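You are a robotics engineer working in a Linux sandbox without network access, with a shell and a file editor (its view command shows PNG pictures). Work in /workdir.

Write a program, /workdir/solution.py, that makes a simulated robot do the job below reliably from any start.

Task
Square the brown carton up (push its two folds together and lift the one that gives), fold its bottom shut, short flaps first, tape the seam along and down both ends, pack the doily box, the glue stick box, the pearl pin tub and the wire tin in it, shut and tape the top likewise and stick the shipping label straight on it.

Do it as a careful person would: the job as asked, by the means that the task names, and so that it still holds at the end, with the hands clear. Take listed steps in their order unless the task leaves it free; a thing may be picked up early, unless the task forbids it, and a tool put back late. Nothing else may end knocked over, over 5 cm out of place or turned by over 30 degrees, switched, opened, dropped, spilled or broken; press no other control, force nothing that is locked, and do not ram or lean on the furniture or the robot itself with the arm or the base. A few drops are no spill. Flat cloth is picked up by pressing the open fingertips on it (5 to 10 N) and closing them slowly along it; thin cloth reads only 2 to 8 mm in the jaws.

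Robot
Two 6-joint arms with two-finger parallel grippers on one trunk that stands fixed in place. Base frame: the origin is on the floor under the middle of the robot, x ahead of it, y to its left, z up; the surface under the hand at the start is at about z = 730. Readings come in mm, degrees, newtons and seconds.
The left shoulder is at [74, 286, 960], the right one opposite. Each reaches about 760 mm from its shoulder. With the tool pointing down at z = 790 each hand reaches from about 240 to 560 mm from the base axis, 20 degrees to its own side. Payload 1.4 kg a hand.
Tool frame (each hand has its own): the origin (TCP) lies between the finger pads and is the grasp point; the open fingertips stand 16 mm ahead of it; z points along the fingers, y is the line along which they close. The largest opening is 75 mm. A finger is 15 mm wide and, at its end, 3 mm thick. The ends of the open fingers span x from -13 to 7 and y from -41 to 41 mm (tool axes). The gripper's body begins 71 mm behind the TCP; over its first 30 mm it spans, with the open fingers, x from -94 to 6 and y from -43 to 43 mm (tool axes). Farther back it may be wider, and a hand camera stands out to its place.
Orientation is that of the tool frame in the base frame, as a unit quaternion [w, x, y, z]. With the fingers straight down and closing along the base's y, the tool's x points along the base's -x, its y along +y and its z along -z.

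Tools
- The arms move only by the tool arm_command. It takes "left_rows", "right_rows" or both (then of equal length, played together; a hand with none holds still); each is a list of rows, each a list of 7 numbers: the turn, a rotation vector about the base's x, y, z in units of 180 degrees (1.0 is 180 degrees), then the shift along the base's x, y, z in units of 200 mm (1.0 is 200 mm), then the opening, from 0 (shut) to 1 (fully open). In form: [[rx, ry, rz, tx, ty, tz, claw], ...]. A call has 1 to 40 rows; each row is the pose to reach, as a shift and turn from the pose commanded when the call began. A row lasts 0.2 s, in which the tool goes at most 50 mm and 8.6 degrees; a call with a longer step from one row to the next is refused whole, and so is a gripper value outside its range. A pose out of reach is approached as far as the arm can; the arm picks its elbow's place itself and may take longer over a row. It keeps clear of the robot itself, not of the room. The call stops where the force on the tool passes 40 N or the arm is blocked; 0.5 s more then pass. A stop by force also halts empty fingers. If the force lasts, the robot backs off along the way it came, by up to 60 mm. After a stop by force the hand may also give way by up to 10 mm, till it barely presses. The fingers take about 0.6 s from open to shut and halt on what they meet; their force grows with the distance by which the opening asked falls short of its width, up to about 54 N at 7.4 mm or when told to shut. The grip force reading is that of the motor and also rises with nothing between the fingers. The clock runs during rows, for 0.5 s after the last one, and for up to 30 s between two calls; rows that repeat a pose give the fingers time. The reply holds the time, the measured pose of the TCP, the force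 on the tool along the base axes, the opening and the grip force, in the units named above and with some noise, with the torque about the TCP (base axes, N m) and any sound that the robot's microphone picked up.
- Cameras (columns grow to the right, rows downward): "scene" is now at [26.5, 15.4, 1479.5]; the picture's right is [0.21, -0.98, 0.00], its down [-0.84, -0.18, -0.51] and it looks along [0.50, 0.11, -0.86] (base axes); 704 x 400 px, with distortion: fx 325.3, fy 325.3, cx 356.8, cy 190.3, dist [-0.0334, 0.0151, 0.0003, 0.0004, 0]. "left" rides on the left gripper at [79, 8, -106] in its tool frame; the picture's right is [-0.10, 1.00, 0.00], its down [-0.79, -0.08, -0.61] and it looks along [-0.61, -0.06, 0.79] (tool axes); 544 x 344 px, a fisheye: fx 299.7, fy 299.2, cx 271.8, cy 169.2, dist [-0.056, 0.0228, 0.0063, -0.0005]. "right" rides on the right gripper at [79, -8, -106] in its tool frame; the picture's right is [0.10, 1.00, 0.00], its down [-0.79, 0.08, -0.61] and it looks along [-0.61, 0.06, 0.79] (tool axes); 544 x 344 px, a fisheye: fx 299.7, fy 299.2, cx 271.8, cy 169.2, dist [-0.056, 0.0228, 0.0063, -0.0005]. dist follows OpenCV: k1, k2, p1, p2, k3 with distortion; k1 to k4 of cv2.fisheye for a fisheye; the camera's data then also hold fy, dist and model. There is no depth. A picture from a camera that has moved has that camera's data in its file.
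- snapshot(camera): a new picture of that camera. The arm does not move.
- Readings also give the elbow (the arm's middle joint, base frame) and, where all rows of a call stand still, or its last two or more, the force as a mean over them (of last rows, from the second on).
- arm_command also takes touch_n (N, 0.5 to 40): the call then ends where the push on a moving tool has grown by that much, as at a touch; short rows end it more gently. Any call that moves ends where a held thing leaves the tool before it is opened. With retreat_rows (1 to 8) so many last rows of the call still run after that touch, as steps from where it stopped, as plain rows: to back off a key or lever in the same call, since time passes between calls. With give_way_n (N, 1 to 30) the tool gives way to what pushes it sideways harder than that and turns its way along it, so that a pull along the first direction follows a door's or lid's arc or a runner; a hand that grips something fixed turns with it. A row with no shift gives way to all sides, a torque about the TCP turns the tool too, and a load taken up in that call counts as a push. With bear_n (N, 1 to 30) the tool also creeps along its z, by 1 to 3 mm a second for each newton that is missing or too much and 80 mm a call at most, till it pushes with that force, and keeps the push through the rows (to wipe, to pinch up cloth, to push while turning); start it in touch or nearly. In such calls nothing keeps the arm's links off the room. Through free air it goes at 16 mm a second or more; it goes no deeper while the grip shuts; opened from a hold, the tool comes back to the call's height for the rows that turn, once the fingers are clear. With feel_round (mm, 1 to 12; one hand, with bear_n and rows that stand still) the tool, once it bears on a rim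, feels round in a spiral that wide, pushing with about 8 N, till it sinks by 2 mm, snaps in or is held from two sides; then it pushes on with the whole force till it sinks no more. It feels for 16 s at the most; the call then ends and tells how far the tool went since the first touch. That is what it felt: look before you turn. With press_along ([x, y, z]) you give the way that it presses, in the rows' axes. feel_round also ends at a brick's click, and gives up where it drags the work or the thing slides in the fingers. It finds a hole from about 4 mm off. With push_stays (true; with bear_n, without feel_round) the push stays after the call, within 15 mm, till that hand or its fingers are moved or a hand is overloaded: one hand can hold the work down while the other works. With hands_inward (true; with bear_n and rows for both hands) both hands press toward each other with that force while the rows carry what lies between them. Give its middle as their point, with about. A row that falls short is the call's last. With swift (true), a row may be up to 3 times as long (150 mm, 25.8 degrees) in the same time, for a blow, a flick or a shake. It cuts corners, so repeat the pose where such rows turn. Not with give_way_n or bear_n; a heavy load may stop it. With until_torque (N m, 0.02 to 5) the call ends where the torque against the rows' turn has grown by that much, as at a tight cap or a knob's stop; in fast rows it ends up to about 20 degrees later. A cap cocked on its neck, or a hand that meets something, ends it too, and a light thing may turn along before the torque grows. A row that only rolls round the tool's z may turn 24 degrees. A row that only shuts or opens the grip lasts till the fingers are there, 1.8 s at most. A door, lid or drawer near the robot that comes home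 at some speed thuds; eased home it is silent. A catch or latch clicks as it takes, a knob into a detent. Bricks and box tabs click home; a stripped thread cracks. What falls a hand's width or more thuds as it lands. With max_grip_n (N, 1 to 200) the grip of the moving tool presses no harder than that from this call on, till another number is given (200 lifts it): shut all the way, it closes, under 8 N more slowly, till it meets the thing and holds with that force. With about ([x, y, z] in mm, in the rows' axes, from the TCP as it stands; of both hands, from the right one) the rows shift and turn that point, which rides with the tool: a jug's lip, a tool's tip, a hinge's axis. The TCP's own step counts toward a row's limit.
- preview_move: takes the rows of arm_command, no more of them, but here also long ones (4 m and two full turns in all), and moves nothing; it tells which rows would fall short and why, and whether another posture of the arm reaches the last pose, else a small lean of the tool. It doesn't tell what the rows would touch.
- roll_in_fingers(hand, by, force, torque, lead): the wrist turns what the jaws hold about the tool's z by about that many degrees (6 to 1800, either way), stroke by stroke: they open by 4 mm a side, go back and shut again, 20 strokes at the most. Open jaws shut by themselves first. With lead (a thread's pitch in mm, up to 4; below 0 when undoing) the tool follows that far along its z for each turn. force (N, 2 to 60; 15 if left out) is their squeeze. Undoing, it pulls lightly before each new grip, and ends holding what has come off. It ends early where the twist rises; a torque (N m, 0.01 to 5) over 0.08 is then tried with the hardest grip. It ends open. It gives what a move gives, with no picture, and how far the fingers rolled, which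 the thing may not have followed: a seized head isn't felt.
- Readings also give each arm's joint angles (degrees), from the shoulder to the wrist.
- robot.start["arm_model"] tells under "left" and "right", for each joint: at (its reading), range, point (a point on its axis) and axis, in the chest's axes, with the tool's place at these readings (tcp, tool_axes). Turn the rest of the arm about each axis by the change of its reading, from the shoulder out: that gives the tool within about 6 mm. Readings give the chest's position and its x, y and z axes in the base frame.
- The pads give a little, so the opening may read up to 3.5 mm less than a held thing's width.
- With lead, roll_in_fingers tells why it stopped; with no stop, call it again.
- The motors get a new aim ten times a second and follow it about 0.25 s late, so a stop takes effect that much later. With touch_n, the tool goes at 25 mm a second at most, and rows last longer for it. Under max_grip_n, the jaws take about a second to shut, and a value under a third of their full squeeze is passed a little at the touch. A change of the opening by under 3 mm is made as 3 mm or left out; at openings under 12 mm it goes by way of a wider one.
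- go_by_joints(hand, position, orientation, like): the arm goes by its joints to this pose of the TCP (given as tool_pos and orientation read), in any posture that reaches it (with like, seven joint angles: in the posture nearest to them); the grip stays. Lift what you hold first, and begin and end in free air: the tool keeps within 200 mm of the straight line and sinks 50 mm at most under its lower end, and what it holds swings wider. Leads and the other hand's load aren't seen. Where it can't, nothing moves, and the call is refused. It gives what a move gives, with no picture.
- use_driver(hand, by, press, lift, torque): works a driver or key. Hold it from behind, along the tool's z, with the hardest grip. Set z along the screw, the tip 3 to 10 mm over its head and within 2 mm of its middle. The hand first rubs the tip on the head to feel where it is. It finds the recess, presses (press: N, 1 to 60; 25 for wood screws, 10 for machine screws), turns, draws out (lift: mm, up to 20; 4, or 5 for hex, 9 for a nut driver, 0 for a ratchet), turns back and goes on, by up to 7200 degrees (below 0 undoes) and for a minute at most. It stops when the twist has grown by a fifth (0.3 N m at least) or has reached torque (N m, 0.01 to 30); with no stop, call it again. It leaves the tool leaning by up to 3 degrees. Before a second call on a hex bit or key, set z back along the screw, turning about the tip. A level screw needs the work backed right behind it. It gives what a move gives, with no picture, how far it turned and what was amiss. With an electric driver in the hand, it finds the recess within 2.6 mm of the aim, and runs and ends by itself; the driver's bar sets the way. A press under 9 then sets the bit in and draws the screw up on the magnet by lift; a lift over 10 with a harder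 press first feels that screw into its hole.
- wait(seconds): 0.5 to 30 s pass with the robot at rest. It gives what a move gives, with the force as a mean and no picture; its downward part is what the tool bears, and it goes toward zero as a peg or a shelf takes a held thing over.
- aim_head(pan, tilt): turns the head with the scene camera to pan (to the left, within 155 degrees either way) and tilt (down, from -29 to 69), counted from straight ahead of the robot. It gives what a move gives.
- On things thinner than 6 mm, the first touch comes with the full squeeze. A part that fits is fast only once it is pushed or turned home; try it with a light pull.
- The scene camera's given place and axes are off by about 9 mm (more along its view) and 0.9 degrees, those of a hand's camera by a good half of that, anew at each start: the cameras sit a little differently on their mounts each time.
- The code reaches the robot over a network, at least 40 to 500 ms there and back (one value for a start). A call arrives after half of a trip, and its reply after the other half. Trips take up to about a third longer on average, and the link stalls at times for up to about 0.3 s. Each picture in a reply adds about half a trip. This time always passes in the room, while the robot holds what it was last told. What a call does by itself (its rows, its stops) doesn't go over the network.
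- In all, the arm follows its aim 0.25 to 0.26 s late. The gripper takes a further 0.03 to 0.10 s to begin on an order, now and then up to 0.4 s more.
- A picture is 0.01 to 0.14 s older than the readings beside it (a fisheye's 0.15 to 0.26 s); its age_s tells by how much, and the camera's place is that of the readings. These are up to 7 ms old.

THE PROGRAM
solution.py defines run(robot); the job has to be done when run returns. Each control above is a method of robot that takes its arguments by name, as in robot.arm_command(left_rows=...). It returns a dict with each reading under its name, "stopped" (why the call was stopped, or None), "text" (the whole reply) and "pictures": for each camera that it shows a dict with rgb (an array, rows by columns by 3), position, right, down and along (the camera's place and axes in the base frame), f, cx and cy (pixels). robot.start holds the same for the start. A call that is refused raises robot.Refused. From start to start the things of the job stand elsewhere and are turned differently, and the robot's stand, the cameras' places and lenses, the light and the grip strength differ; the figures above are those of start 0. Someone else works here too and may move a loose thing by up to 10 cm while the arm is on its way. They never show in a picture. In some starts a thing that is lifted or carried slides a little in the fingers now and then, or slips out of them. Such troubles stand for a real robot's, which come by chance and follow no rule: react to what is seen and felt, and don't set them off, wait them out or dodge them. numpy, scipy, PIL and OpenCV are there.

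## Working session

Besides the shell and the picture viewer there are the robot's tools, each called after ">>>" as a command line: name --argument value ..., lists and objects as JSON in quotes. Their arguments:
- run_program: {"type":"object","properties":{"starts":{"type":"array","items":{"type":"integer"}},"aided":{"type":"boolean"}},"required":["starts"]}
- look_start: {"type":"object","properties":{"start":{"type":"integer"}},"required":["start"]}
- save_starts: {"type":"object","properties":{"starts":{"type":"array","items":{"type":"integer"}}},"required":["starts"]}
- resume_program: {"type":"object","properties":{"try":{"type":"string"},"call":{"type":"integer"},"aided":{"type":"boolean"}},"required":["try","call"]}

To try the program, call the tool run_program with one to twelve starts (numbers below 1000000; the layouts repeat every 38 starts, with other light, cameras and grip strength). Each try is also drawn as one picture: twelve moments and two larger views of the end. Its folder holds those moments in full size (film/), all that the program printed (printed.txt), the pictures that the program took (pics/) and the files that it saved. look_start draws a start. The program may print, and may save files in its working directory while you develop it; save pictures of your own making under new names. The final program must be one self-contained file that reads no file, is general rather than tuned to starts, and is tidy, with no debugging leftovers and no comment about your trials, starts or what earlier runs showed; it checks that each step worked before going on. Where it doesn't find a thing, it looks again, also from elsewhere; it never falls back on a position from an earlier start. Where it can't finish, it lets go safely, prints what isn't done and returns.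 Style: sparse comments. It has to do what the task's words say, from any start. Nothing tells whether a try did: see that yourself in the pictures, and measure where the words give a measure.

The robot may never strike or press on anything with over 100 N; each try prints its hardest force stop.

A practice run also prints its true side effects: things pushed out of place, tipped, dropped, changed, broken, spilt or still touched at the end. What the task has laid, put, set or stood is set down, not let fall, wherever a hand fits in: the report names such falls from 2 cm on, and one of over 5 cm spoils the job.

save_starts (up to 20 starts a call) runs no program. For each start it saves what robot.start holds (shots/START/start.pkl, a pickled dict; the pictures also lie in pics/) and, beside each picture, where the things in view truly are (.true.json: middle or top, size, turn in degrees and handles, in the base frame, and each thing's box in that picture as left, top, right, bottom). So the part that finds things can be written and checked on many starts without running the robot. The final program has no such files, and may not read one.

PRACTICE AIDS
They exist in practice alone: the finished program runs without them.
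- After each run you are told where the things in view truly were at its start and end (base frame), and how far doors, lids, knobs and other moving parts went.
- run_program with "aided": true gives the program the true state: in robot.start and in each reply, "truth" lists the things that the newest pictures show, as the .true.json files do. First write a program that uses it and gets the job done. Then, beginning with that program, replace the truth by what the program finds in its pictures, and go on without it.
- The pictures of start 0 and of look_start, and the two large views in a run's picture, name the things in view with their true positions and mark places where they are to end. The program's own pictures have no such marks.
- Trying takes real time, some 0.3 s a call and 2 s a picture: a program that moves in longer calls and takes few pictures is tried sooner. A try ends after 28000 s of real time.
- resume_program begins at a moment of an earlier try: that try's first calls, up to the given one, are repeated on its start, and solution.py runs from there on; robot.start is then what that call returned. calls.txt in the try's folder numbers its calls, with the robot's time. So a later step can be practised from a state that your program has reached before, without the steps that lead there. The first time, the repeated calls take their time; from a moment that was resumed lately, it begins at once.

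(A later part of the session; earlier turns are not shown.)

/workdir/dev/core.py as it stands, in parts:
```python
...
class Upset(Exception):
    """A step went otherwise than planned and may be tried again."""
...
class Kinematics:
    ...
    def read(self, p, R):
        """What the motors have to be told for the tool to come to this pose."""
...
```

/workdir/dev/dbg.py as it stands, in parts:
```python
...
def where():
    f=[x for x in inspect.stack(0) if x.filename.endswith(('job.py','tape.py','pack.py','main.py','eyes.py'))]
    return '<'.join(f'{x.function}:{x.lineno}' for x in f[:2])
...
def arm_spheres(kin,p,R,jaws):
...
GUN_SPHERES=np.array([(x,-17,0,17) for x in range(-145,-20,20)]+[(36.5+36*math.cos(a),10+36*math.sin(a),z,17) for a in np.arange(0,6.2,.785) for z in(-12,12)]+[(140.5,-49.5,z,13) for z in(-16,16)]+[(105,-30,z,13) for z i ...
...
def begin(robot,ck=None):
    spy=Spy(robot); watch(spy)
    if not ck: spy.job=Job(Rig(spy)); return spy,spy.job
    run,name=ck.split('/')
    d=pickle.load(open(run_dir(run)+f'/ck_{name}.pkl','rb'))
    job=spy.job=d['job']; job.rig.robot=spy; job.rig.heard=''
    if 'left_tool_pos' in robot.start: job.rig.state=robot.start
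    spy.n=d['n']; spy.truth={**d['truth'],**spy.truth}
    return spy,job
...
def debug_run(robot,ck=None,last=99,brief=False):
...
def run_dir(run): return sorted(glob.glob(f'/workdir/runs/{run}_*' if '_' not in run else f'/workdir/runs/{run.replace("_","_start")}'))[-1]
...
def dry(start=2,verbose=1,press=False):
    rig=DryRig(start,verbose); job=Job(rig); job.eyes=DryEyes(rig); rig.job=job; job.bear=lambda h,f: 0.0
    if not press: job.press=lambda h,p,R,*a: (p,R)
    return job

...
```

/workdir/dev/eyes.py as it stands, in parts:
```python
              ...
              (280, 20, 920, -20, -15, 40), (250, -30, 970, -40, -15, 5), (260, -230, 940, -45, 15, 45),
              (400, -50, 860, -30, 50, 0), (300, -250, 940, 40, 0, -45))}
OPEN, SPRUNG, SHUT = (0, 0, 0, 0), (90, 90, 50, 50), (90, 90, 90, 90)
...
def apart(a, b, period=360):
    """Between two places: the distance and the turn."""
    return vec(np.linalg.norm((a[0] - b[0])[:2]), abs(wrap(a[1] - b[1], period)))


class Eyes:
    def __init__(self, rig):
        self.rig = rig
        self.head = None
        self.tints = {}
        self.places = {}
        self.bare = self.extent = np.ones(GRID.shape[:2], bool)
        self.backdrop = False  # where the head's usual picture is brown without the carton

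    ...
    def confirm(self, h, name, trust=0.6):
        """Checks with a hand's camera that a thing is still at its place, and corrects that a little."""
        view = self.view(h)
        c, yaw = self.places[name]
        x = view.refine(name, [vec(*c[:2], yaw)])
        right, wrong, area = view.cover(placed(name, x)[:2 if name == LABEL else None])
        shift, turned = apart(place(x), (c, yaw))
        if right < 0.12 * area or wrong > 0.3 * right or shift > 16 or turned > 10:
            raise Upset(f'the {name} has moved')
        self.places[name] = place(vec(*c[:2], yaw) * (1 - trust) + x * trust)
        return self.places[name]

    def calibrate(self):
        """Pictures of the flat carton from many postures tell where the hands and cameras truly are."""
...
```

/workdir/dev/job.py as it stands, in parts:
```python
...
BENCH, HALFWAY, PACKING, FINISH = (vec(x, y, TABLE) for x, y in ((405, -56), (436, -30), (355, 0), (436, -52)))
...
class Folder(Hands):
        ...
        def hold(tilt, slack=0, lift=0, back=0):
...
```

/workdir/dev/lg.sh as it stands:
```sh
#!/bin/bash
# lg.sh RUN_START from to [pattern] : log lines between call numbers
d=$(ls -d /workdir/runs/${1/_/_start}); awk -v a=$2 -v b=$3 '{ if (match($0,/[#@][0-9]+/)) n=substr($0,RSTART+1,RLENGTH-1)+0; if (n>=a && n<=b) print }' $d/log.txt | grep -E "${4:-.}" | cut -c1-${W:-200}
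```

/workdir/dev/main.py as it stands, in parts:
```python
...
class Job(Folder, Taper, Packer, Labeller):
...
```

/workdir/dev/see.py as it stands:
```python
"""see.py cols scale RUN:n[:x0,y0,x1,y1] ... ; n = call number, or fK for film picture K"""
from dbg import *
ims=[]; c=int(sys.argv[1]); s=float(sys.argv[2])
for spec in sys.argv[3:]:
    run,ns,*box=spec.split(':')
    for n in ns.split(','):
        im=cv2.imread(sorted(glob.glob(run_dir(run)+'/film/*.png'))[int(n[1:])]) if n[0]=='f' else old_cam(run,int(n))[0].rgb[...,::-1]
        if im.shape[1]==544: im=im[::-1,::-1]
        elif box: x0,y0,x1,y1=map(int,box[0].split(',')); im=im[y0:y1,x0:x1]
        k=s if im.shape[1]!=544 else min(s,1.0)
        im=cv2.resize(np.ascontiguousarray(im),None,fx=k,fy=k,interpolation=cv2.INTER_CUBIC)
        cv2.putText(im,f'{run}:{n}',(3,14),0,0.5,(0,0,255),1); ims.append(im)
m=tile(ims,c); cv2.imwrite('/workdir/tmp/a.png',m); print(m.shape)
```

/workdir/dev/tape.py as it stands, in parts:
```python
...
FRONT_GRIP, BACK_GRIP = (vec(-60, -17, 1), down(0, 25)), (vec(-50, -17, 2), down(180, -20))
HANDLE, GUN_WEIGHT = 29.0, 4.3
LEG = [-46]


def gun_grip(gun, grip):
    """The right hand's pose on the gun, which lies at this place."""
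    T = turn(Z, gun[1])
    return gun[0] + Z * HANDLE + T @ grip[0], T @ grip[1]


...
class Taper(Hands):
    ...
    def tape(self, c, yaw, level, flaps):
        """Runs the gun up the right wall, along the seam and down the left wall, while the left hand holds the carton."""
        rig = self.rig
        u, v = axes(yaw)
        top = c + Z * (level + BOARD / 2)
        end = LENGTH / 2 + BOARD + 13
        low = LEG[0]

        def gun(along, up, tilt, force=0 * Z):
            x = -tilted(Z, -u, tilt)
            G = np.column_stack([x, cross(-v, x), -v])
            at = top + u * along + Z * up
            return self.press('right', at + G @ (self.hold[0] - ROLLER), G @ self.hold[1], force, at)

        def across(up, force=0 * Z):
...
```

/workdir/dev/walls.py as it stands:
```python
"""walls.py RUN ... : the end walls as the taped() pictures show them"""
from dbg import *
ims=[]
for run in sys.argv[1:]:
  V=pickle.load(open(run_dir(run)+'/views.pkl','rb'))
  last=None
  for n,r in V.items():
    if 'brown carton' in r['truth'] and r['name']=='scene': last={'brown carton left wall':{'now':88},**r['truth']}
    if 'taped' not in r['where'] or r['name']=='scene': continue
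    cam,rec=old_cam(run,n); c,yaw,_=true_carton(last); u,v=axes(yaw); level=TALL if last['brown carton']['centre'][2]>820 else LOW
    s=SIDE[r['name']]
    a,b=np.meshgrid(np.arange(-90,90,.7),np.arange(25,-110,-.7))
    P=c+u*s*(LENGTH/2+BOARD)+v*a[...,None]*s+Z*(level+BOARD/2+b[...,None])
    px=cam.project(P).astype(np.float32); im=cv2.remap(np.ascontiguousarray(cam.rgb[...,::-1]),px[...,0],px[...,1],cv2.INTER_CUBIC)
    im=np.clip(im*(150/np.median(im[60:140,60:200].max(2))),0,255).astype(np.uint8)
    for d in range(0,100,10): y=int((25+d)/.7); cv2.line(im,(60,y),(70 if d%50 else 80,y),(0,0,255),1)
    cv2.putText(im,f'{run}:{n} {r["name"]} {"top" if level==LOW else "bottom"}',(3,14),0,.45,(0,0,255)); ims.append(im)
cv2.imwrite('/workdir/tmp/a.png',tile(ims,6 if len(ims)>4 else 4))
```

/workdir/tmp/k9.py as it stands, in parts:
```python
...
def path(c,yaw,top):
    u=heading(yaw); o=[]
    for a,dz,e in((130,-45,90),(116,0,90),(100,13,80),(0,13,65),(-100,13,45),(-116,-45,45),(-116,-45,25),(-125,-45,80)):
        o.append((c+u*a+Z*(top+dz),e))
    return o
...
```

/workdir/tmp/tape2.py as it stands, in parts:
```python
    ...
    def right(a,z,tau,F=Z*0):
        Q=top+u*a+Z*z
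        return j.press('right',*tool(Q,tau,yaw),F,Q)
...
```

>>> resume_program --try "097_start0" --call 185 --aided true

```text
start 0: the program ran to its end; ended at 436 s after 67 calls; force stops 0; side effects: none; picture: runs/099_start0/film.png
truly, at the start (base frame, mm): brown carton middle [324.0, -78.0, 732.0], turned -70.0 degrees; doily box middle [226.0, 128.0, 746.0], turned -132.0 degrees; brown carton inside top [286.0, -91.0, 803.0], turned -70.0 degrees; glue stick box middle [236.0, 282.0, 741.0], turned 23.0 degrees; pearl pin tub middle [581.0, -277.0, 747.0], turned -10.0 degrees; wire tin middle [639.0, -344.0, 743.0], turned -171.0 degrees; shipping label middle [521.0, 232.0, 805.0], turned -92.0 degrees; brown carton left wall middle [313.0, -49.0, 738.0], turned to 2.0 degrees (shut 90.0, open 0.0); brown carton left bottom flap middle [241.0, -75.0, 738.0], turned to 0.0 degrees (shut 90.0, open 0.0); brown carton left top flap middle [386.0, -23.0, 738.0], turned to 0.0 degrees (shut 90.0, open 0.0); brown carton front bottom flap middle [247.0, -105.0, 732.0], turned to 0.0 degrees (shut 90.0, open 0.0); brown carton front top flap middle [400.0, -50.0, 732.0], turned to 0.0 degrees (shut 90.0, open 0.0); teal tape gun middle [451.0, -472.0, 759.0], turned 24.0 degrees; brown carton back bottom flap middle [294.0, -237.0, 741.0], turned to 0.0 degrees (shut 90.0, open 0.0); brown carton back wall middle [371.0, -209.0, 741.0], turned to 178.0 degrees (shut 90.0, open 0.0); brown carton back top flap middle [447.0, -182.0, 741.0], turned to 0.0 degrees (shut 90.0, open 0.0)
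truly, at the end (base frame, mm): brown carton middle [359.0, -115.0, 846.0], turned -46.0 degrees; doily box middle [226.0, 128.0, 746.0], turned -132.0 degrees; brown carton inside top [410.0, -65.0, 886.0], turned -46.0 degrees; glue stick box middle [236.0, 282.0, 741.0], turned 23.0 degrees; pearl pin tub middle [550.0, -292.0, 747.0], turned -11.0 degrees; wire tin middle [453.0, -324.0, 743.0], turned -116.0 degrees; shipping label middle [521.0, 232.0, 805.0], turned -92.0 degrees; doily ruffle middle [214.0, 504.0, 769.0], turned 31.0 degrees; ribbon bow middle [320.0, 524.0, 762.0], turned 101.0 degrees; doily ruffle middle [132.0, 488.0, 769.0], turned -16.0 degrees; doily ruffle middle [280.0, 604.0, 769.0], turned -63.0 degrees; doily ruffle middle [198.0, 588.0, 769.0], turned -110.0 degrees; pick board middle [206.0, 546.0, 743.0], turned -79.0 degrees; teal tape gun middle [447.0, -488.0, 759.0], turned 57.0 degrees; doily ruffle middle [115.0, 572.0, 769.0], turned -157.0 degrees; brown carton front bottom flap middle [384.0, -90.0, 892.0], turned to 90.3 degrees (shut 90.0, open 0.0)
truly, parts that move: brown carton left wall turns from 90 (shut) to 0 (open) degrees: 2 at the start, 2 to 135 on the way, 87.3 at the end; brown carton left bottom flap turns from 90 (shut) to 0 (open) degrees: 0 at the start, -5.4 to 97.2 on the way, 89.9 at the end; brown carton left top flap turns from 90 (shut) to 0 (open) degrees: 0 at the start, 0 to 0 on the way, 0 at the end; brown carton front bottom flap turns from 90 (shut) to 0 (open) degrees: 0 at the start, 0 to 90.3 on the way, 90.3 at the end; brown carton front top flap turns from 90 (shut) to 0 (open) degrees: 0 at the start, 0 to 3.3 on the way, 1.6 at the end; brown carton back bottom flap turns from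 90 (shut) to 0 (open) degrees: 0 at the start, -1.3 to 90.3 on the way, 90.3 at the end; brown carton back wall turns from 90 (shut) to 0 (open) degrees: 178 at the start, 45 to 178 on the way, 92.7 at the end; brown carton back top flap turns from 90 (shut) to 0 (open) degrees: 0 at the start, -1.8 to 1.9 on the way, -0.8 at the end
== 5 taping the bottom call 185 t0 | c[359, -114, 846] y-46 t90 bbf=50 fbf=52 ftf=2 lbf=89 lw=87 rbf=90
  g#195 tape:121<tape_seam:164 true [ 196.5 -270.3   81.5] tilt -100 side -66 | est [ 339.2 -119.3    6.6] tilt -91 | F[-4.2 -0.1 -4.9] 
  g#204 tape:127<tape_seam:164 true [153.9   3.1 -28.8] tilt -9 side -1 | est [149.9   3.2 -31.5] tilt -10 | F[ 1.3  0.6 -3.2] 
  g#206 draw:118<tape:128 true [115.7   1.  -24.1] tilt -11 side -1 | est [104.7   2.4 -27.1] tilt -12 | F[ 4.6 -1.5 -3.7] rip
  g#208 draw:118<tape:129 true [97.2  0.6 22.3] tilt 9 side -2 | est [89.8  1.3 18.5] tilt 8 | F[ 0.8  1.3 -3.7] rip
  g#210 draw:118<tape:130 true [28.7 -0.8 12.9] tilt 12 side -1 | est [20.7 -3.3  6.6] tilt 11 | F[ 1.3 -0.3  0.6] rip, rip, rip
  g#215 draw:118<tape:135 true [-76.2  -5.7  13.2] tilt 33 side -0 | est [-82.3  -5.9   7.8] tilt 33 | F[ 1.5 -2.7  1.2] rip, rip, rip
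  g#217 draw:118<tape:138 true [-117.8   -4.5  -15.6] tilt 56 side -1 | est [-122.9    0.5  -20.6] tilt 55 | F[-0.3  0.7 -2.7] 
  g#219 draw:118<tape:139 true [-117.2   -5.2  -15.8] tilt 55 side -2 | est [-114.5    0.1  -17.1] tilt 56 | F[-7.5 -1.  -4.6] rip
  g#221 draw:118<tape:140 true [-115.3   -5.1  -24.5] tilt 56 side -2 | est [-114.2    0.4  -26.5] tilt 55 | F[-6.9 -0.7 -3.3] rip
  g#223 draw:118<tape:143 true [-116.4   -3.5  -26.2] tilt 49 side -2 | est [-114.4    2.6  -27.2] tilt 49 | F[-7.8  2.1 -5.8] 
  g#225 draw:118<tape:143 true [-116.    -1.1  -26.3] tilt 42 side -3 | est [-114.     4.6  -28. ] tilt 43 | F[-8.6  1.6 -4.5] 
  g#227 draw:118<tape:143 true [-114.9   -0.8  -24.6] tilt 37 side -2 | est [-113.2    4.3  -27. ] tilt 37 | F[-6.3  1.  -3.6] snap
  g#229 draw:118<tape:143 true [-116.9   -0.6  -23.6] tilt 30 side -3 | est [-114.3    4.5  -26. ] tilt 31 | F[-8.3 -1.2 -3.2] 
  g#231 draw:118<tape:144 true [-136.9   -1.7  -29.2] tilt 31 side -2 | est [-139.7    0.4  -31.5] tilt 31 | F[ 1.9 -1.4 -4.3] 
  g#234 tape:146<tape_seam:164 true [198.9   4.9  74.3] tilt -0 side -1 | est [195.9   7.9  70. ] tilt -0 | F[-3.8 -2.9 -7. ] 
@252 taped [1.0, 1.0, 1.0] 0.3s
== 6 turning the carton over call 252 t436 | c[359, -115, 846] y-46 t90 bbf=90 fbf=90 ftf=2 lbf=90 lw=87 rbf=90
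```

```bash
cd /workdir/dev; python3 walls.py 099
```

```text
(no output)
```

View /workdir/tmp/a.png

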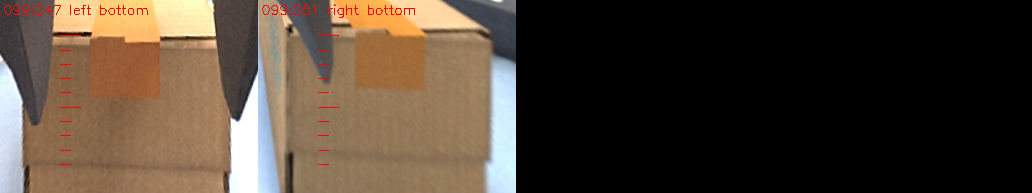

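```bash
cd /workdir/dev; python3 - <<'E'
s=open('tape.py').read()
s=s.replace("low = LEG[0]","low = -55 if level == TALL else -45").replace("\nLEG = [-46]","")
open('tape.py','w').write(s)
E
W=260 ./lg.sh 097_5 206 243; grep -n "^==" ../runs/097_start5/log.txt | cut -c1-120
```

```text
  #206 view:36<confirm:112 {'seconds': 0.5} L [ 286.4  396.  1004.8] F[-0.8 -0.4  0.4] o0.0 R [ 438.9 -556.6  814.5] F[-0.7  0.4  0.9] o69.9   
@207 confirm tape gun  err [4.1 4.9] 0.5
  #208 take_gun:62<tape_seam:163 {'touch_n': 15} R [ 440.2 -559.6  760. ] F[-2.1  2.2  1.1] o56.2   
  #209 take_gun:66<tape_seam:163 {'max_grip_n': 200} R [ 440.  -559.3  760. ] F[-0.9  0.8  1.9] o21.8   
  #210 take_gun:74<tape_seam:163  R [ 443.4 -561.3  831.8] F[-0.2  0.3 -4.9] o21.8   
  #211 tape:120<tape_seam:164  R [ 444.2 -559.3  900.9] F[ 3.8 -4.8 -4. ] o21.8   
  #212 tape:121<tape_seam:164  L [ 378.   -22.6 1042.8] F[-1.8  2.8 -2.2] o55.9   
@213 expect [ 0.4 -0.6  0.7] c[365, -116, 846] y-47 t90 bbf=50 fbf=52 lbf=89 lw=87 rbf=91
  #214 tape:123<tape_seam:164  L [375.8 -22.4 972.3] F[ 2.3 -2.1  0.9] o55.9   
  #215 tape:124<tape_seam:164  L [369.1 -14.9 904.8] F[-2.   0.9 13.4] o55.1   
  #216 bear:58<tape:125 {'seconds': 0.5} L [369.1 -14.8 904.8] F[-2.6  0.6 14.4] o55.1 R [ 444.  -559.2  901.2] F[ 1.5 -1.7 -4.4] o21.8   
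  #217 bear:62<tape:125  L [369.4 -14.5 904.6] F[-1.6  0.9 16.4] o55.1   
  #218 bear:58<tape:125 {'seconds': 0.5} L [369.4 -14.5 904.6] F[-1.2  0.5 15.3] o55.1 R [ 444.  -559.2  901.3] F[ 0.8 -0.3 -3.5] o21.8   
  #219 bear:62<tape:125  L [368.9 -15.  904.3] F[-3.1  2.4 17.3] o55.1   
  #220 bear:58<tape:125 {'seconds': 0.5} L [368.8 -15.  904.2] F[-2.9  1.  18.2] o55.1 R [ 444.  -559.2  901.3] F[ 1.1 -1.2 -4.1] o21.8   
  #221 tape:126<tape_seam:164  R [ 566.1 -226.7 1028.9] F[ 0.3 -0.9 -3.1] o21.8   
  #222 draw:117<tape:127  L [371.5 -15.3 905.6] F[-4.1  2.2 15.6] o55.1 R [ 540.6 -198.3 1028.8] F[ 7.5 -7.3 -4.1] o21.8   
  #223 HEARD rip draw:117<tape:128
  #223 draw:117<tape:128  L [370.  -14.3 903.7] F[-3.6  3.4 17.8] o55.1 R [ 485.3 -139.1 1116.2] F[ 2.7 -0.5 -2.5] o21.8   
  #224 HEARD rip, rip, rip draw:117<tape:129
  #224 draw:117<tape:129  L [370.1 -14.3 903.6] F[-3.4  1.8 18.6] o55.1 R [ 429.3  -79.4 1106.6] F[-2.1 -0.7 -0.8] o21.8   
  #225 tape:131<tape_seam:164  L [431.   20.2 955. ] F[-4.2  0.4 -0.8] o0.0   
  #226 tape:132<tape_seam:164  L [432.1  25.2 907.6] F[ 0.5  0.5 17.2] o0.0   
  #227 bear:58<tape:133 {'seconds': 0.5} L [432.1  25.1 907.7] F[ 0.1  1.1 17. ] o0.0 R [ 429.1  -79.3 1106.7] F[ 0.5 -0.2  2. ] o21.8   
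  #228 HEARD rip, rip, rip draw:117<tape:134
  #228 draw:117<tape:134  L [431.7  24.8 907.7] F[ 0.1  0.6 17. ] o0.0 R [ 308.8   45.2 1091.8] F[-0.6 -2.2  0.5] o21.8   
  ? #229 draw:117<tape:135 margin 28 gap -12 plate 111
  #229 HEARD rip draw:117<tape:135
  #229 draw:117<tape:135  L [431.5  24.7 907.7] F[ 0.   0.4 15.9] o0.0 R [ 238.3  119.8 1026.8] F[-0.5 -1.6 -3.8] o21.8   
  #230 HEARD rip draw:117<tape:136
  #230 draw:117<tape:136  L [429.1  24.3 907.3] F[ 1.1 -0.4 17.2] o0.0 R [ 243.6  110.9 1028.1] F[-3.5  3.2 -4.8] o21.8   
  #231 HEARD rip draw:117<tape:137
  #231 draw:117<tape:137  L [429.4  24.5 907.3] F[ 1.4 -1.  17.6] o0.0 R [243.5 111.4 987.5] F[-3.3  4.6 -1.7] o21.8   
  #232 draw:117<tape:140  L [429.1  24.1 907.4] F[ 1.5 -1.3 16. ] o0.0 R [ 254.5  102.1 1000. ] F[-3.2  6.6 -4.1] o21.8   
  #233 HEARD snap draw:117<tape:140
  #233 draw:117<tape:140  L [429.2  24.  907.5] F[ 1.1 -1.8 16.2] o0.0 R [ 265.7   90.3 1012.2] F[-3.4  4.7 -4.5] o21.8   
  #234 draw:117<tape:140  L [429.2  24.  907.4] F[ 1.2 -1.5 17.8] o0.0 R [ 277.8   78.5 1024.6] F[-4.5  5.6 -3.4] o21.8   
  #235 draw:117<tape:140  L [429.2  24.  907.5] F[ 1.8  0.  17. ] o0.0 R [ 290.2   66.4 1033. ] F[-4.5  2.4 -4.2] o21.8   
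  #236 draw:117<tape:141  L [430.4  23.6 908.1] F[ 2.4 -0.9 16.8] o0.0 R [ 272.2   85.4 1031.3] F[-0.5  3.3 -4.3] o21.8   
  #237 tape:142<tape_seam:164  L [ 287.   394.7 1005.4] F[-0.4 -0.5 -0.7] o0.0   
  #238 HEARD thud tape:143<tape_seam:164
  #238 tape:143<tape_seam:164  R [ 310.    50.9 1155.7] F[0.9 2.  2. ] o0.0  stopped in row 5 (right hand): the held thing left the tool; the commanded pose is now the measured one 
!! #238 Upset stopped in row 5 (right hand): the held thing left the tool; the commanded pose is now the measured one tape:143<tape_seam:164
  #239 withdraw:35<attempt:17 {'max_grip_n': 200} L [ 286.   387.9 1007.4] F[ 0.7  0.  -0.1] o11.8 R [ 310.4   50.6 1155.6] F[-0.7 -0.3  0.3] o11.8   
  #240 withdraw:36<attempt:17  L [ 286.   387.9 1007.4] F[ 0.7  0.4 -1.2] o11.8 R [ 310.4   50.6 1155.6] F[-0.2  0.4 -0.3] o11.8   
  #241 home:74<withdraw:38  L [ 287.3  394.6 1005.6] F[ 0.1 -0.8 -0.1] o11.8 R [ 266.8 -447.9  996.5] F[-0.5  1.4 -1.3] o11.8   
@242 carton [ 471.4 -133.9] -30.0 skew 111.6 [86.2 98.  98.2 56.8] agree 0.49 err [-0.2  3.3] 10.0 24.2 | c[423, -190, 846] y-40 t90 bbf=90 fbf=90 lbf=90 lw=87 rbf=92 0.2s
@242 carton [ 476.2 -130.1] -40.7 skew 83.5 [90.  90.  62.5 74.5] agree 0.81 err [4.7 7.1] -0.7 -3.9 | c[423, -190, 846] y-40 t90 bbf=90 fbf=90 lbf=90 lw=87 rbf=92 0.2s
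  #243 go:261<carry:267  L [ 370.6  -47.9 1037.3] F[ 2.6 -2.8  0.2] o0.0 R [ 576.7 -234.5 1038.7] F[-5.3  0.8 -2.7] o0.0   
1:== 0 finding the things call 0 t0 | c[319, -80, 732] y-51 t0 lw=2
49:== 1 squaring the carton up call 62 t79 | c[319, -80, 732] y-51 t0 lw=2
111:== 2 standing the carton up call 113 t190 | c[380, -25, 732] y-93 t0 lw=80
124:== 3 folding the bottom shut call 125 t216 | c[344, -97, 846] y-45 t90 lw=77
174:== 4 getting the tape gun ready call 161 t288 | c[365, -116, 846] y-47 t90 bbf=50 fbf=52 lbf=89 lw=87 rbf=91
222:== 5 taping the bottom call 202 t363 | c[365, -116, 846] y-47 t90 bbf=50 fbf=52 lbf=89 lw=87 rbf=91
```

```bash
cd /workdir/dev; cat > ../tmp/t_gap.py <<'E'
import sys; sys.path.insert(0,'/workdir/dev')
from dbg import *
import dbg
def arm_gap2(K,left,right,hold=None):
    A=arm_spheres(K['left'],*left);B=arm_spheres(K['right'],*right)
    if A is None or B is None: return -99
    nb=len(B[1])
    if hold is not None:
        B=np.vstack([B[0],right[0]+(GUN_SPHERES[:,:3]-hold[0])@hold[1]@right[1].T]),np.r_[B[1],GUN_SPHERES[:,3]]
    D=(np.linalg.norm(A[0][:,None]-B[0],axis=2)-A[1][:,None]-B[1]); i,j=np.unravel_index(D.argmin(),D.shape)
    if D.min()<W[0]: W[:]=D.min(),i,j,nb,A[0][i],B[0][j],where()
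    return D.min()
dbg.arm_gap=arm_gap2
for level,c in ((TALL,BENCH),(LOW,FINISH)):
  for d,yaw in (((0,0),-45),((10,-10),-47),((-20,10),-52),((20,10),-38),((0,-22),-52)):
    W=[999]
    j=dry(5,0); j.hold=BACK_GRIP; j.rig.aim['right']=gun_grip((vec(445,-490,800),58),BACK_GRIP)
    j.tape(c+vec(*d,0),yaw,level,SPRUNG); print(level,d,yaw,np.round(j.rig.worst),W)
E
python3 ../tmp/t_gap.py; cat ../runs/097_start5/printed.txt | tail -5; ls ../runs/097_start5
```

```text
161.5 (0, 0) -45 [13.  5. 70.] [np.float64(4.852485161501036), np.int64(27), np.int64(59), 59, array([ 229.1,  230. , 1196.3]), array([ 196.1,  152.9, 1130.1]), 'draw:117<tape:137']
161.5 (10, -10) -47 [13. -9. 70.] [np.float64(-8.977453197036837), np.int64(27), np.int64(59), 59, array([ 244.2,  221.4, 1181.3]), array([ 213.5,  150. , 1130.1]), 'draw:117<tape:137']
161.5 (-20, 10) -52 [ 13. -24.  70.] [np.float64(-24.11152457353785), np.int64(27), np.int64(59), 59, array([ 238.3,  227.3, 1188.3]), array([ 211.7,  175.8, 1136.3]), 'draw:117<tape:137']
161.5 (20, 10) -38 [13. 17. 70.] [np.float64(17.092870597576315), np.int64(0), np.int64(54), 59, array([ 345.6,    6.8, 1128.9]), array([ 375.4,  -35.8, 1150.6]), 'tape:131']
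161.5 (0, -22) -52 [ 13. -29.  70.] [np.float64(-29.042688823002308), np.int64(27), np.int64(59), 59, array([ 254.3,  209.9, 1166.4]), array([ 223.1,  154.8, 1130.1]), 'draw:117<tape:137']
92.75 (0, 0) -45 [13. 20. 13.] [np.float64(19.90887831260612), np.int64(27), np.int64(59), 59, array([ 271.6,  220.6, 1158.9]), array([ 242. ,  142. , 1070.5]), 'draw:117<tape:137']
92.75 (10, -10) -47 [13.  3. 23.] [np.float64(2.9869583289026735), np.int64(27), np.int64(59), 59, array([ 283.2,  213.3, 1140.6]), array([ 254.1,  143.8, 1067.5]), 'draw:117<tape:137']
92.75 (-20, 10) -52 [13. -8. 11.] [np.float64(-7.637628202564088), np.int64(27), np.int64(59), 59, array([ 279.1,  219. , 1149. ]), array([ 255.7,  163.1, 1076.6]), 'draw:117<tape:137']
92.75 (20, 10) -38 [13. 18. 22.] [np.float64(17.908939193662953), np.int64(0), np.int64(54), 59, array([ 379. ,   13.6, 1060.4]), array([ 406.4,  -31.8, 1081.9]), 'tape:131']
92.75 (0, -22) -52 [ 13. -20.  22.] [np.float64(-19.79412686104469), np.int64(27), np.int64(59), 59, array([ 290.3,  202.4, 1122.4]), array([ 262.7,  147.8, 1067.5]), 'draw:117<tape:137']
  #238 HEARD thud tape:143<tape_seam:164
  #238 tape:143<tape_seam:164  R [ 310.    50.9 1155.7] F[0.9 2.  2. ] o0.0  stopped in row 5 (right hand): the held thing left the tool; the commanded pose is now the measured one 
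!! #238 Upset stopped in row 5 (right hand): the held thing left the tool; the commanded pose is now the measured one tape:143<tape_seam:164
!! #276 Stuck the tape gun can't be found find:108<tape_seam:162
STUCK in 5 taping the bottom c[355, -117, 846] y-41 t90 bbf=90 fbf=90 lbf=90 lw=87 rbf=91
calls.txt
ck_0.pkl
ck_1.pkl
ck_2.pkl
ck_3.pkl
ck_4.pkl
ck_5.pkl
film
film.png
log.txt
pics
printed.txt
solution.py
views.pkl
```

```bash
cd /workdir/dev; for pr in "32, -50" "22, -50" "26, -55"; do sed -i -E "s/R, tip = down\(yaw, [0-9]+, -[0-9]+\), top - u \* 55/R, tip = down(yaw, $pr), top - u * 55/" tape.py; echo $pr; python3 ../tmp/t_gap.py | cut -c1-75; done
```

```text
32, -50
161.5 (0, 0) -45 [13.  2. 70.] [np.float64(1.5836280005806174), np.int64(27
161.5 (10, -10) -47 [  6. -10.  70.] [np.float64(-9.658336501353318), np.in
161.5 (-20, 10) -52 [ -1. -25.  70.] [np.float64(-24.900365034022954), np.i
161.5 (20, 10) -38 [13. 17. 70.] [np.float64(17.092870597576315), np.int64(
161.5 (0, -22) -52 [ -8. -21.  70.] [np.float64(-20.97300411335371), np.int
92.75 (0, 0) -45 [13.  6. 13.] [np.float64(5.545077005640053), np.int64(27)
92.75 (10, -10) -47 [  7. -11.  23.] [np.float64(-11.44345780355492), np.in
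92.75 (-20, 10) -52 [  2. -25.  11.] [np.float64(-25.103187832415223), np.i
92.75 (20, 10) -38 [13. 18. 22.] [np.float64(17.908939193662953), np.int64(
92.75 (0, -22) -52 [-99. -99.  22.] [np.float64(-26.185674750558178), np.in
22, -50
161.5 (0, 0) -45 [-2.  0. 70.] [np.float64(0.14214484426594254), np.int64(2
161.5 (10, -10) -47 [-99. -99.  70.] [np.float64(-4.863338983012923), np.in
161.5 (-20, 10) -52 [-17. -23.  70.] [np.float64(-23.158300907305225), np.i
161.5 (20, 10) -38 [10. 17. 70.] [np.float64(17.092870597576315), np.int64(
161.5 (0, -22) -52 [-99. -99.  70.] [np.float64(-2.6423962651474255), np.in
92.75 (0, 0) -45 [-1. -4. 13.] [np.float64(-4.260886461459108), np.int64(27
92.75 (10, -10) -47 [-99. -99.  23.] [np.float64(14.10473256704607), np.int
92.75 (-20, 10) -52 [-99. -99.  11.] [np.float64(-35.53939537597265), np.in
92.75 (20, 10) -38 [13. 18. 22.] [np.float64(17.908939193662953), np.int64(
92.75 (0, -22) -52 [-99. -99.  22.] [np.float64(13.751744497907367), np.int
26, -55
161.5 (0, 0) -45 [-6.  8. 70.] [np.float64(7.949764227262079), np.int64(27)
161.5 (10, -10) -47 [-99. -99.  70.] [np.float64(2.8247758708312887), np.in
161.5 (-20, 10) -52 [-25. -19.  70.] [np.float64(-18.74299057605991), np.in
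161.5 (20, 10) -38 [ 8. 17. 70.] [np.float64(17.092870597576315), np.int64(
161.5 (0, -22) -52 [-99. -99.  70.] [np.float64(5.3124049879876765), np.int
92.75 (0, 0) -45 [-8.  3. 13.] [np.float64(3.2087813939509573), np.int64(27
92.75 (10, -10) -47 [-99. -99.  23.] [np.float64(14.129870295981931), np.in
92.75 (-20, 10) -52 [-99. -99.  11.] [np.float64(-17.061232032637605), np.i
92.75 (20, 10) -38 [10. 18. 22.] [np.float64(17.908939193662953), np.int64(
92.75 (0, -22) -52 [-99. -99.  22.] [np.float64(-1.1113478330626805), np.in
```

```bash
cd /workdir/dev; for pr in "32, -30" "42, -35" "45, -25" "50, -35"; do sed -i -E "s/R, tip = down\(yaw, [0-9]+, -[0-9]+\), top - u \* 55/R, tip = down(yaw, $pr), top - u * 55/" tape.py; echo $pr; python3 ../tmp/t_gap.py | sed 's/np.float64([-0-9.]*), //; s/np.int64//g; s/array([^)]*)//g' | cut -c1-95; done
```

```text
32, -30
161.5 (0, 0) -45 [13. 15. 70.] [(27), (59), 59, , , 'draw:117<tape:137']
161.5 (10, -10) -47 [13.  3. 70.] [(27), (59), 59, , , 'draw:117<tape:137']
161.5 (-20, 10) -52 [13. -9. 70.] [(27), (59), 59, , , 'draw:117<tape:137']
161.5 (20, 10) -38 [13. 17. 70.] [(0), (54), 59, , , 'tape:131']
161.5 (0, -22) -52 [ 13. -14.  70.] [(27), (59), 59, , , 'draw:117<tape:137']
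92.75 (0, 0) -45 [13. 20. 13.] [(0), (54), 59, , , 'tape:131']
92.75 (10, -10) -47 [13. 21. 23.] [(0), (54), 59, , , 'tape:131']
92.75 (-20, 10) -52 [13. 16. 11.] [(27), (59), 59, , , 'draw:117<tape:137']
92.75 (20, 10) -38 [13. 18. 22.] [(0), (54), 59, , , 'tape:131']
92.75 (0, -22) -52 [13.  6. 22.] [(27), (59), 59, , , 'draw:117<tape:137']
42, -35
161.5 (0, 0) -45 [13. 19. 70.] [(0), (54), 59, , , 'tape:131']
161.5 (10, -10) -47 [13. 16. 70.] [(27), (59), 59, , , 'draw:117<tape:137']
161.5 (-20, 10) -52 [13.  0. 70.] [(27), (59), 59, , , 'draw:117<tape:137']
161.5 (20, 10) -38 [13. 17. 70.] [(0), (54), 59, , , 'tape:131']
161.5 (0, -22) -52 [13. -0. 70.] [(27), (59), 59, , , 'draw:117<tape:137']
92.75 (0, 0) -45 [13. 20. 13.] [(0), (54), 59, , , 'tape:131']
92.75 (10, -10) -47 [13. 21. 23.] [(0), (54), 59, , , 'tape:131']
92.75 (-20, 10) -52 [13. 22. 11.] [(21), (59), 59, , , 'draw:117<tape:137']
92.75 (20, 10) -38 [13. 18. 22.] [(0), (54), 59, , , 'tape:131']
92.75 (0, -22) -52 [13. 17. 22.] [(27), (59), 59, , , 'draw:117<tape:137']
45, -25
161.5 (0, 0) -45 [13. 19. 70.] [(0), (54), 59, , , 'tape:131']
161.5 (10, -10) -47 [13. 20. 70.] [(0), (54), 59, , , 'tape:131']
161.5 (-20, 10) -52 [13. 11. 70.] [(11), (59), 59, , , 'draw:117<tape:137']
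161.5 (20, 10) -38 [13. 17. 70.] [(0), (54), 59, , , 'tape:131']
161.5 (0, -22) -52 [13. 14. 70.] [(11), (59), 59, , , 'draw:117<tape:137']
92.75 (0, 0) -45 [13. 20. 13.] [(0), (54), 59, , , 'tape:131']
92.75 (10, -10) -47 [13. 21. 23.] [(0), (54), 59, , , 'tape:131']
92.75 (-20, 10) -52 [13. 21. 11.] [(9), (59), 59, , , 'draw:117<tape:137']
92.75 (20, 10) -38 [13. 18. 22.] [(0), (54), 59, , , 'tape:131']
92.75 (0, -22) -52 [13. 22. 22.] [(10), (59), 59, , , 'draw:117<tape:137']
50, -35
161.5 (0, 0) -45 [13. 19. 70.] [(0), (54), 59, , , 'tape:131']
161.5 (10, -10) -47 [13. 20. 70.] [(0), (54), 59, , , 'tape:131']
161.5 (-20, 10) -52 [13. 12. 70.] [(27), (59), 59, , , 'draw:117<tape:137']
161.5 (20, 10) -38 [13. 17. 70.] [(0), (54), 59, , , 'tape:131']
161.5 (0, -22) -52 [13. 14. 70.] [(27), (59), 59, , , 'draw:117<tape:137']
92.75 (0, 0) -45 [13. 20. 13.] [(0), (54), 59, , , 'tape:131']
92.75 (10, -10) -47 [13. 21. 23.] [(0), (54), 59, , , 'tape:131']
92.75 (-20, 10) -52 [13. 25. 11.] [(0), (54), 59, , , 'tape:131']
92.75 (20, 10) -38 [13. 18. 22.] [(0), (54), 59, , , 'tape:131']
92.75 (0, -22) -52 [13. 24. 22.] [(0), (54), 59, , , 'tape:131']
```

```bash
cd /workdir/dev; sed -i -E "s/R, tip = down\(yaw, [0-9]+, -[0-9]+\), top - u \* 55/R, tip = down(yaw, 44, -35), top - u * 55/" tape.py; python3 - <<'E'
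from dbg import *
V=pickle.load(open(run_dir('097_5')+'/views.pkl','rb'))
for n,r in V.items():
    if n>238: print(n,r['name'],r['where'],r['truth'].get('teal tape gun'))
E
python3 see.py 2 1.0 097_5:242,f11
```

```text
242 scene view:36<look:45 None
244 scene view:36<look:45 {'name': 'teal tape gun', 'centre': [243.0, -12.0, 757.0], 'size': [307.0, 125.0, 58.0], 'yaw': 66.0, 'tilt': 176, 'foot_top_z': [717.0, 798.0], 'handles': [[190.0, -90.0, 751.0]]}
251 scene view:36<look:45 None
252 scene view:36<look:45 None
254 scene view:36<look:45 None
256 scene view:36<look:45 None
259 right view:36<find:103 None
262 right view:36<find:103 None
265 right view:36<find:103 None
269 left view:36<find:103 None
272 left view:36<find:103 None
275 left view:36<find:103 None
(400, 1408, 3)
```

View /workdir/tmp/a.png

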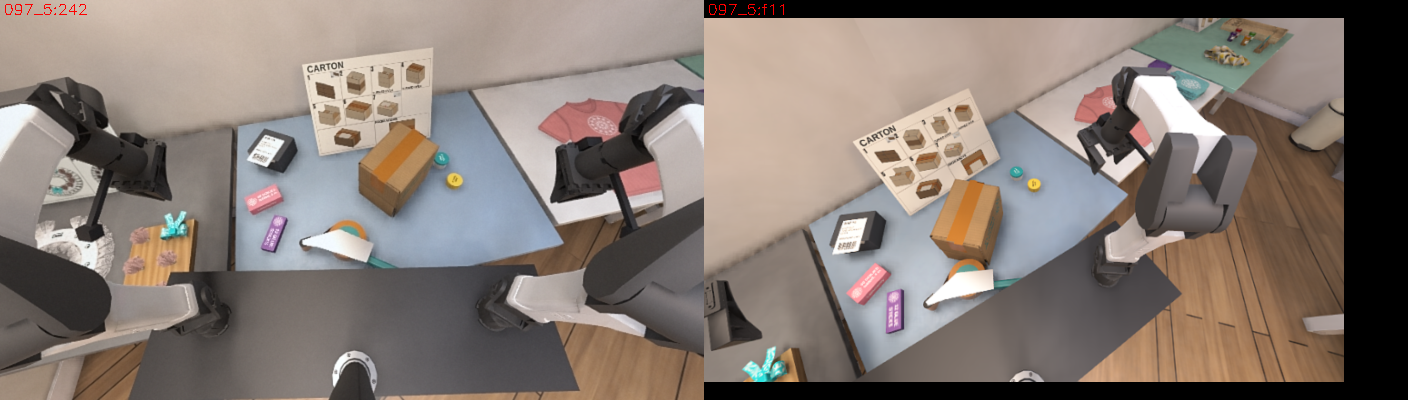

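```bash
cd /workdir/dev; python3 - <<'E'
s=open('eyes.py').read()
s=s.replace("""        if right < 0.12 * area or wrong > 0.3 * right or shift > 16 or turned > 10:
            raise Upset(f'the {name} has moved')
""","""        if right < 0.12 * area or wrong > 0.3 * right or shift > 16 or turned > 10:
            before, self.doubted[name] = self.doubted.get(name), (c, yaw)
            if before and max(apart(before, (c, yaw), 180)) < 6:  # the head has since seen it there again
                return c, yaw
            raise Upset(f'the {name} has moved')
""")
s=s.replace("        self.places = {}\n","        self.places, self.doubted = {}, {}\n")
s=s.replace("(300, -250, 940, 40, 0, -45)","(330, -240, 940, 40, 0, -45)")
open('eyes.py','w').write(s)
s=open('dbg.py').read()
s=s.replace("    job=spy.job=d['job'];","    job=spy.job=d['job']; fresh=Job(Rig.__new__(Rig)); job.__dict__={**fresh.__dict__,**job.__dict__}; job.eyes.__dict__={**fresh.eyes.__dict__,**job.eyes.__dict__};")
open('dbg.py','w').write(s)
E
cat > ../solution.py <<'E'
import sys; sys.path.insert(0,'/workdir/dev')
from dbg import *
def run(robot): debug_run(robot,brief=True)
E
```

```text
(no output)
```

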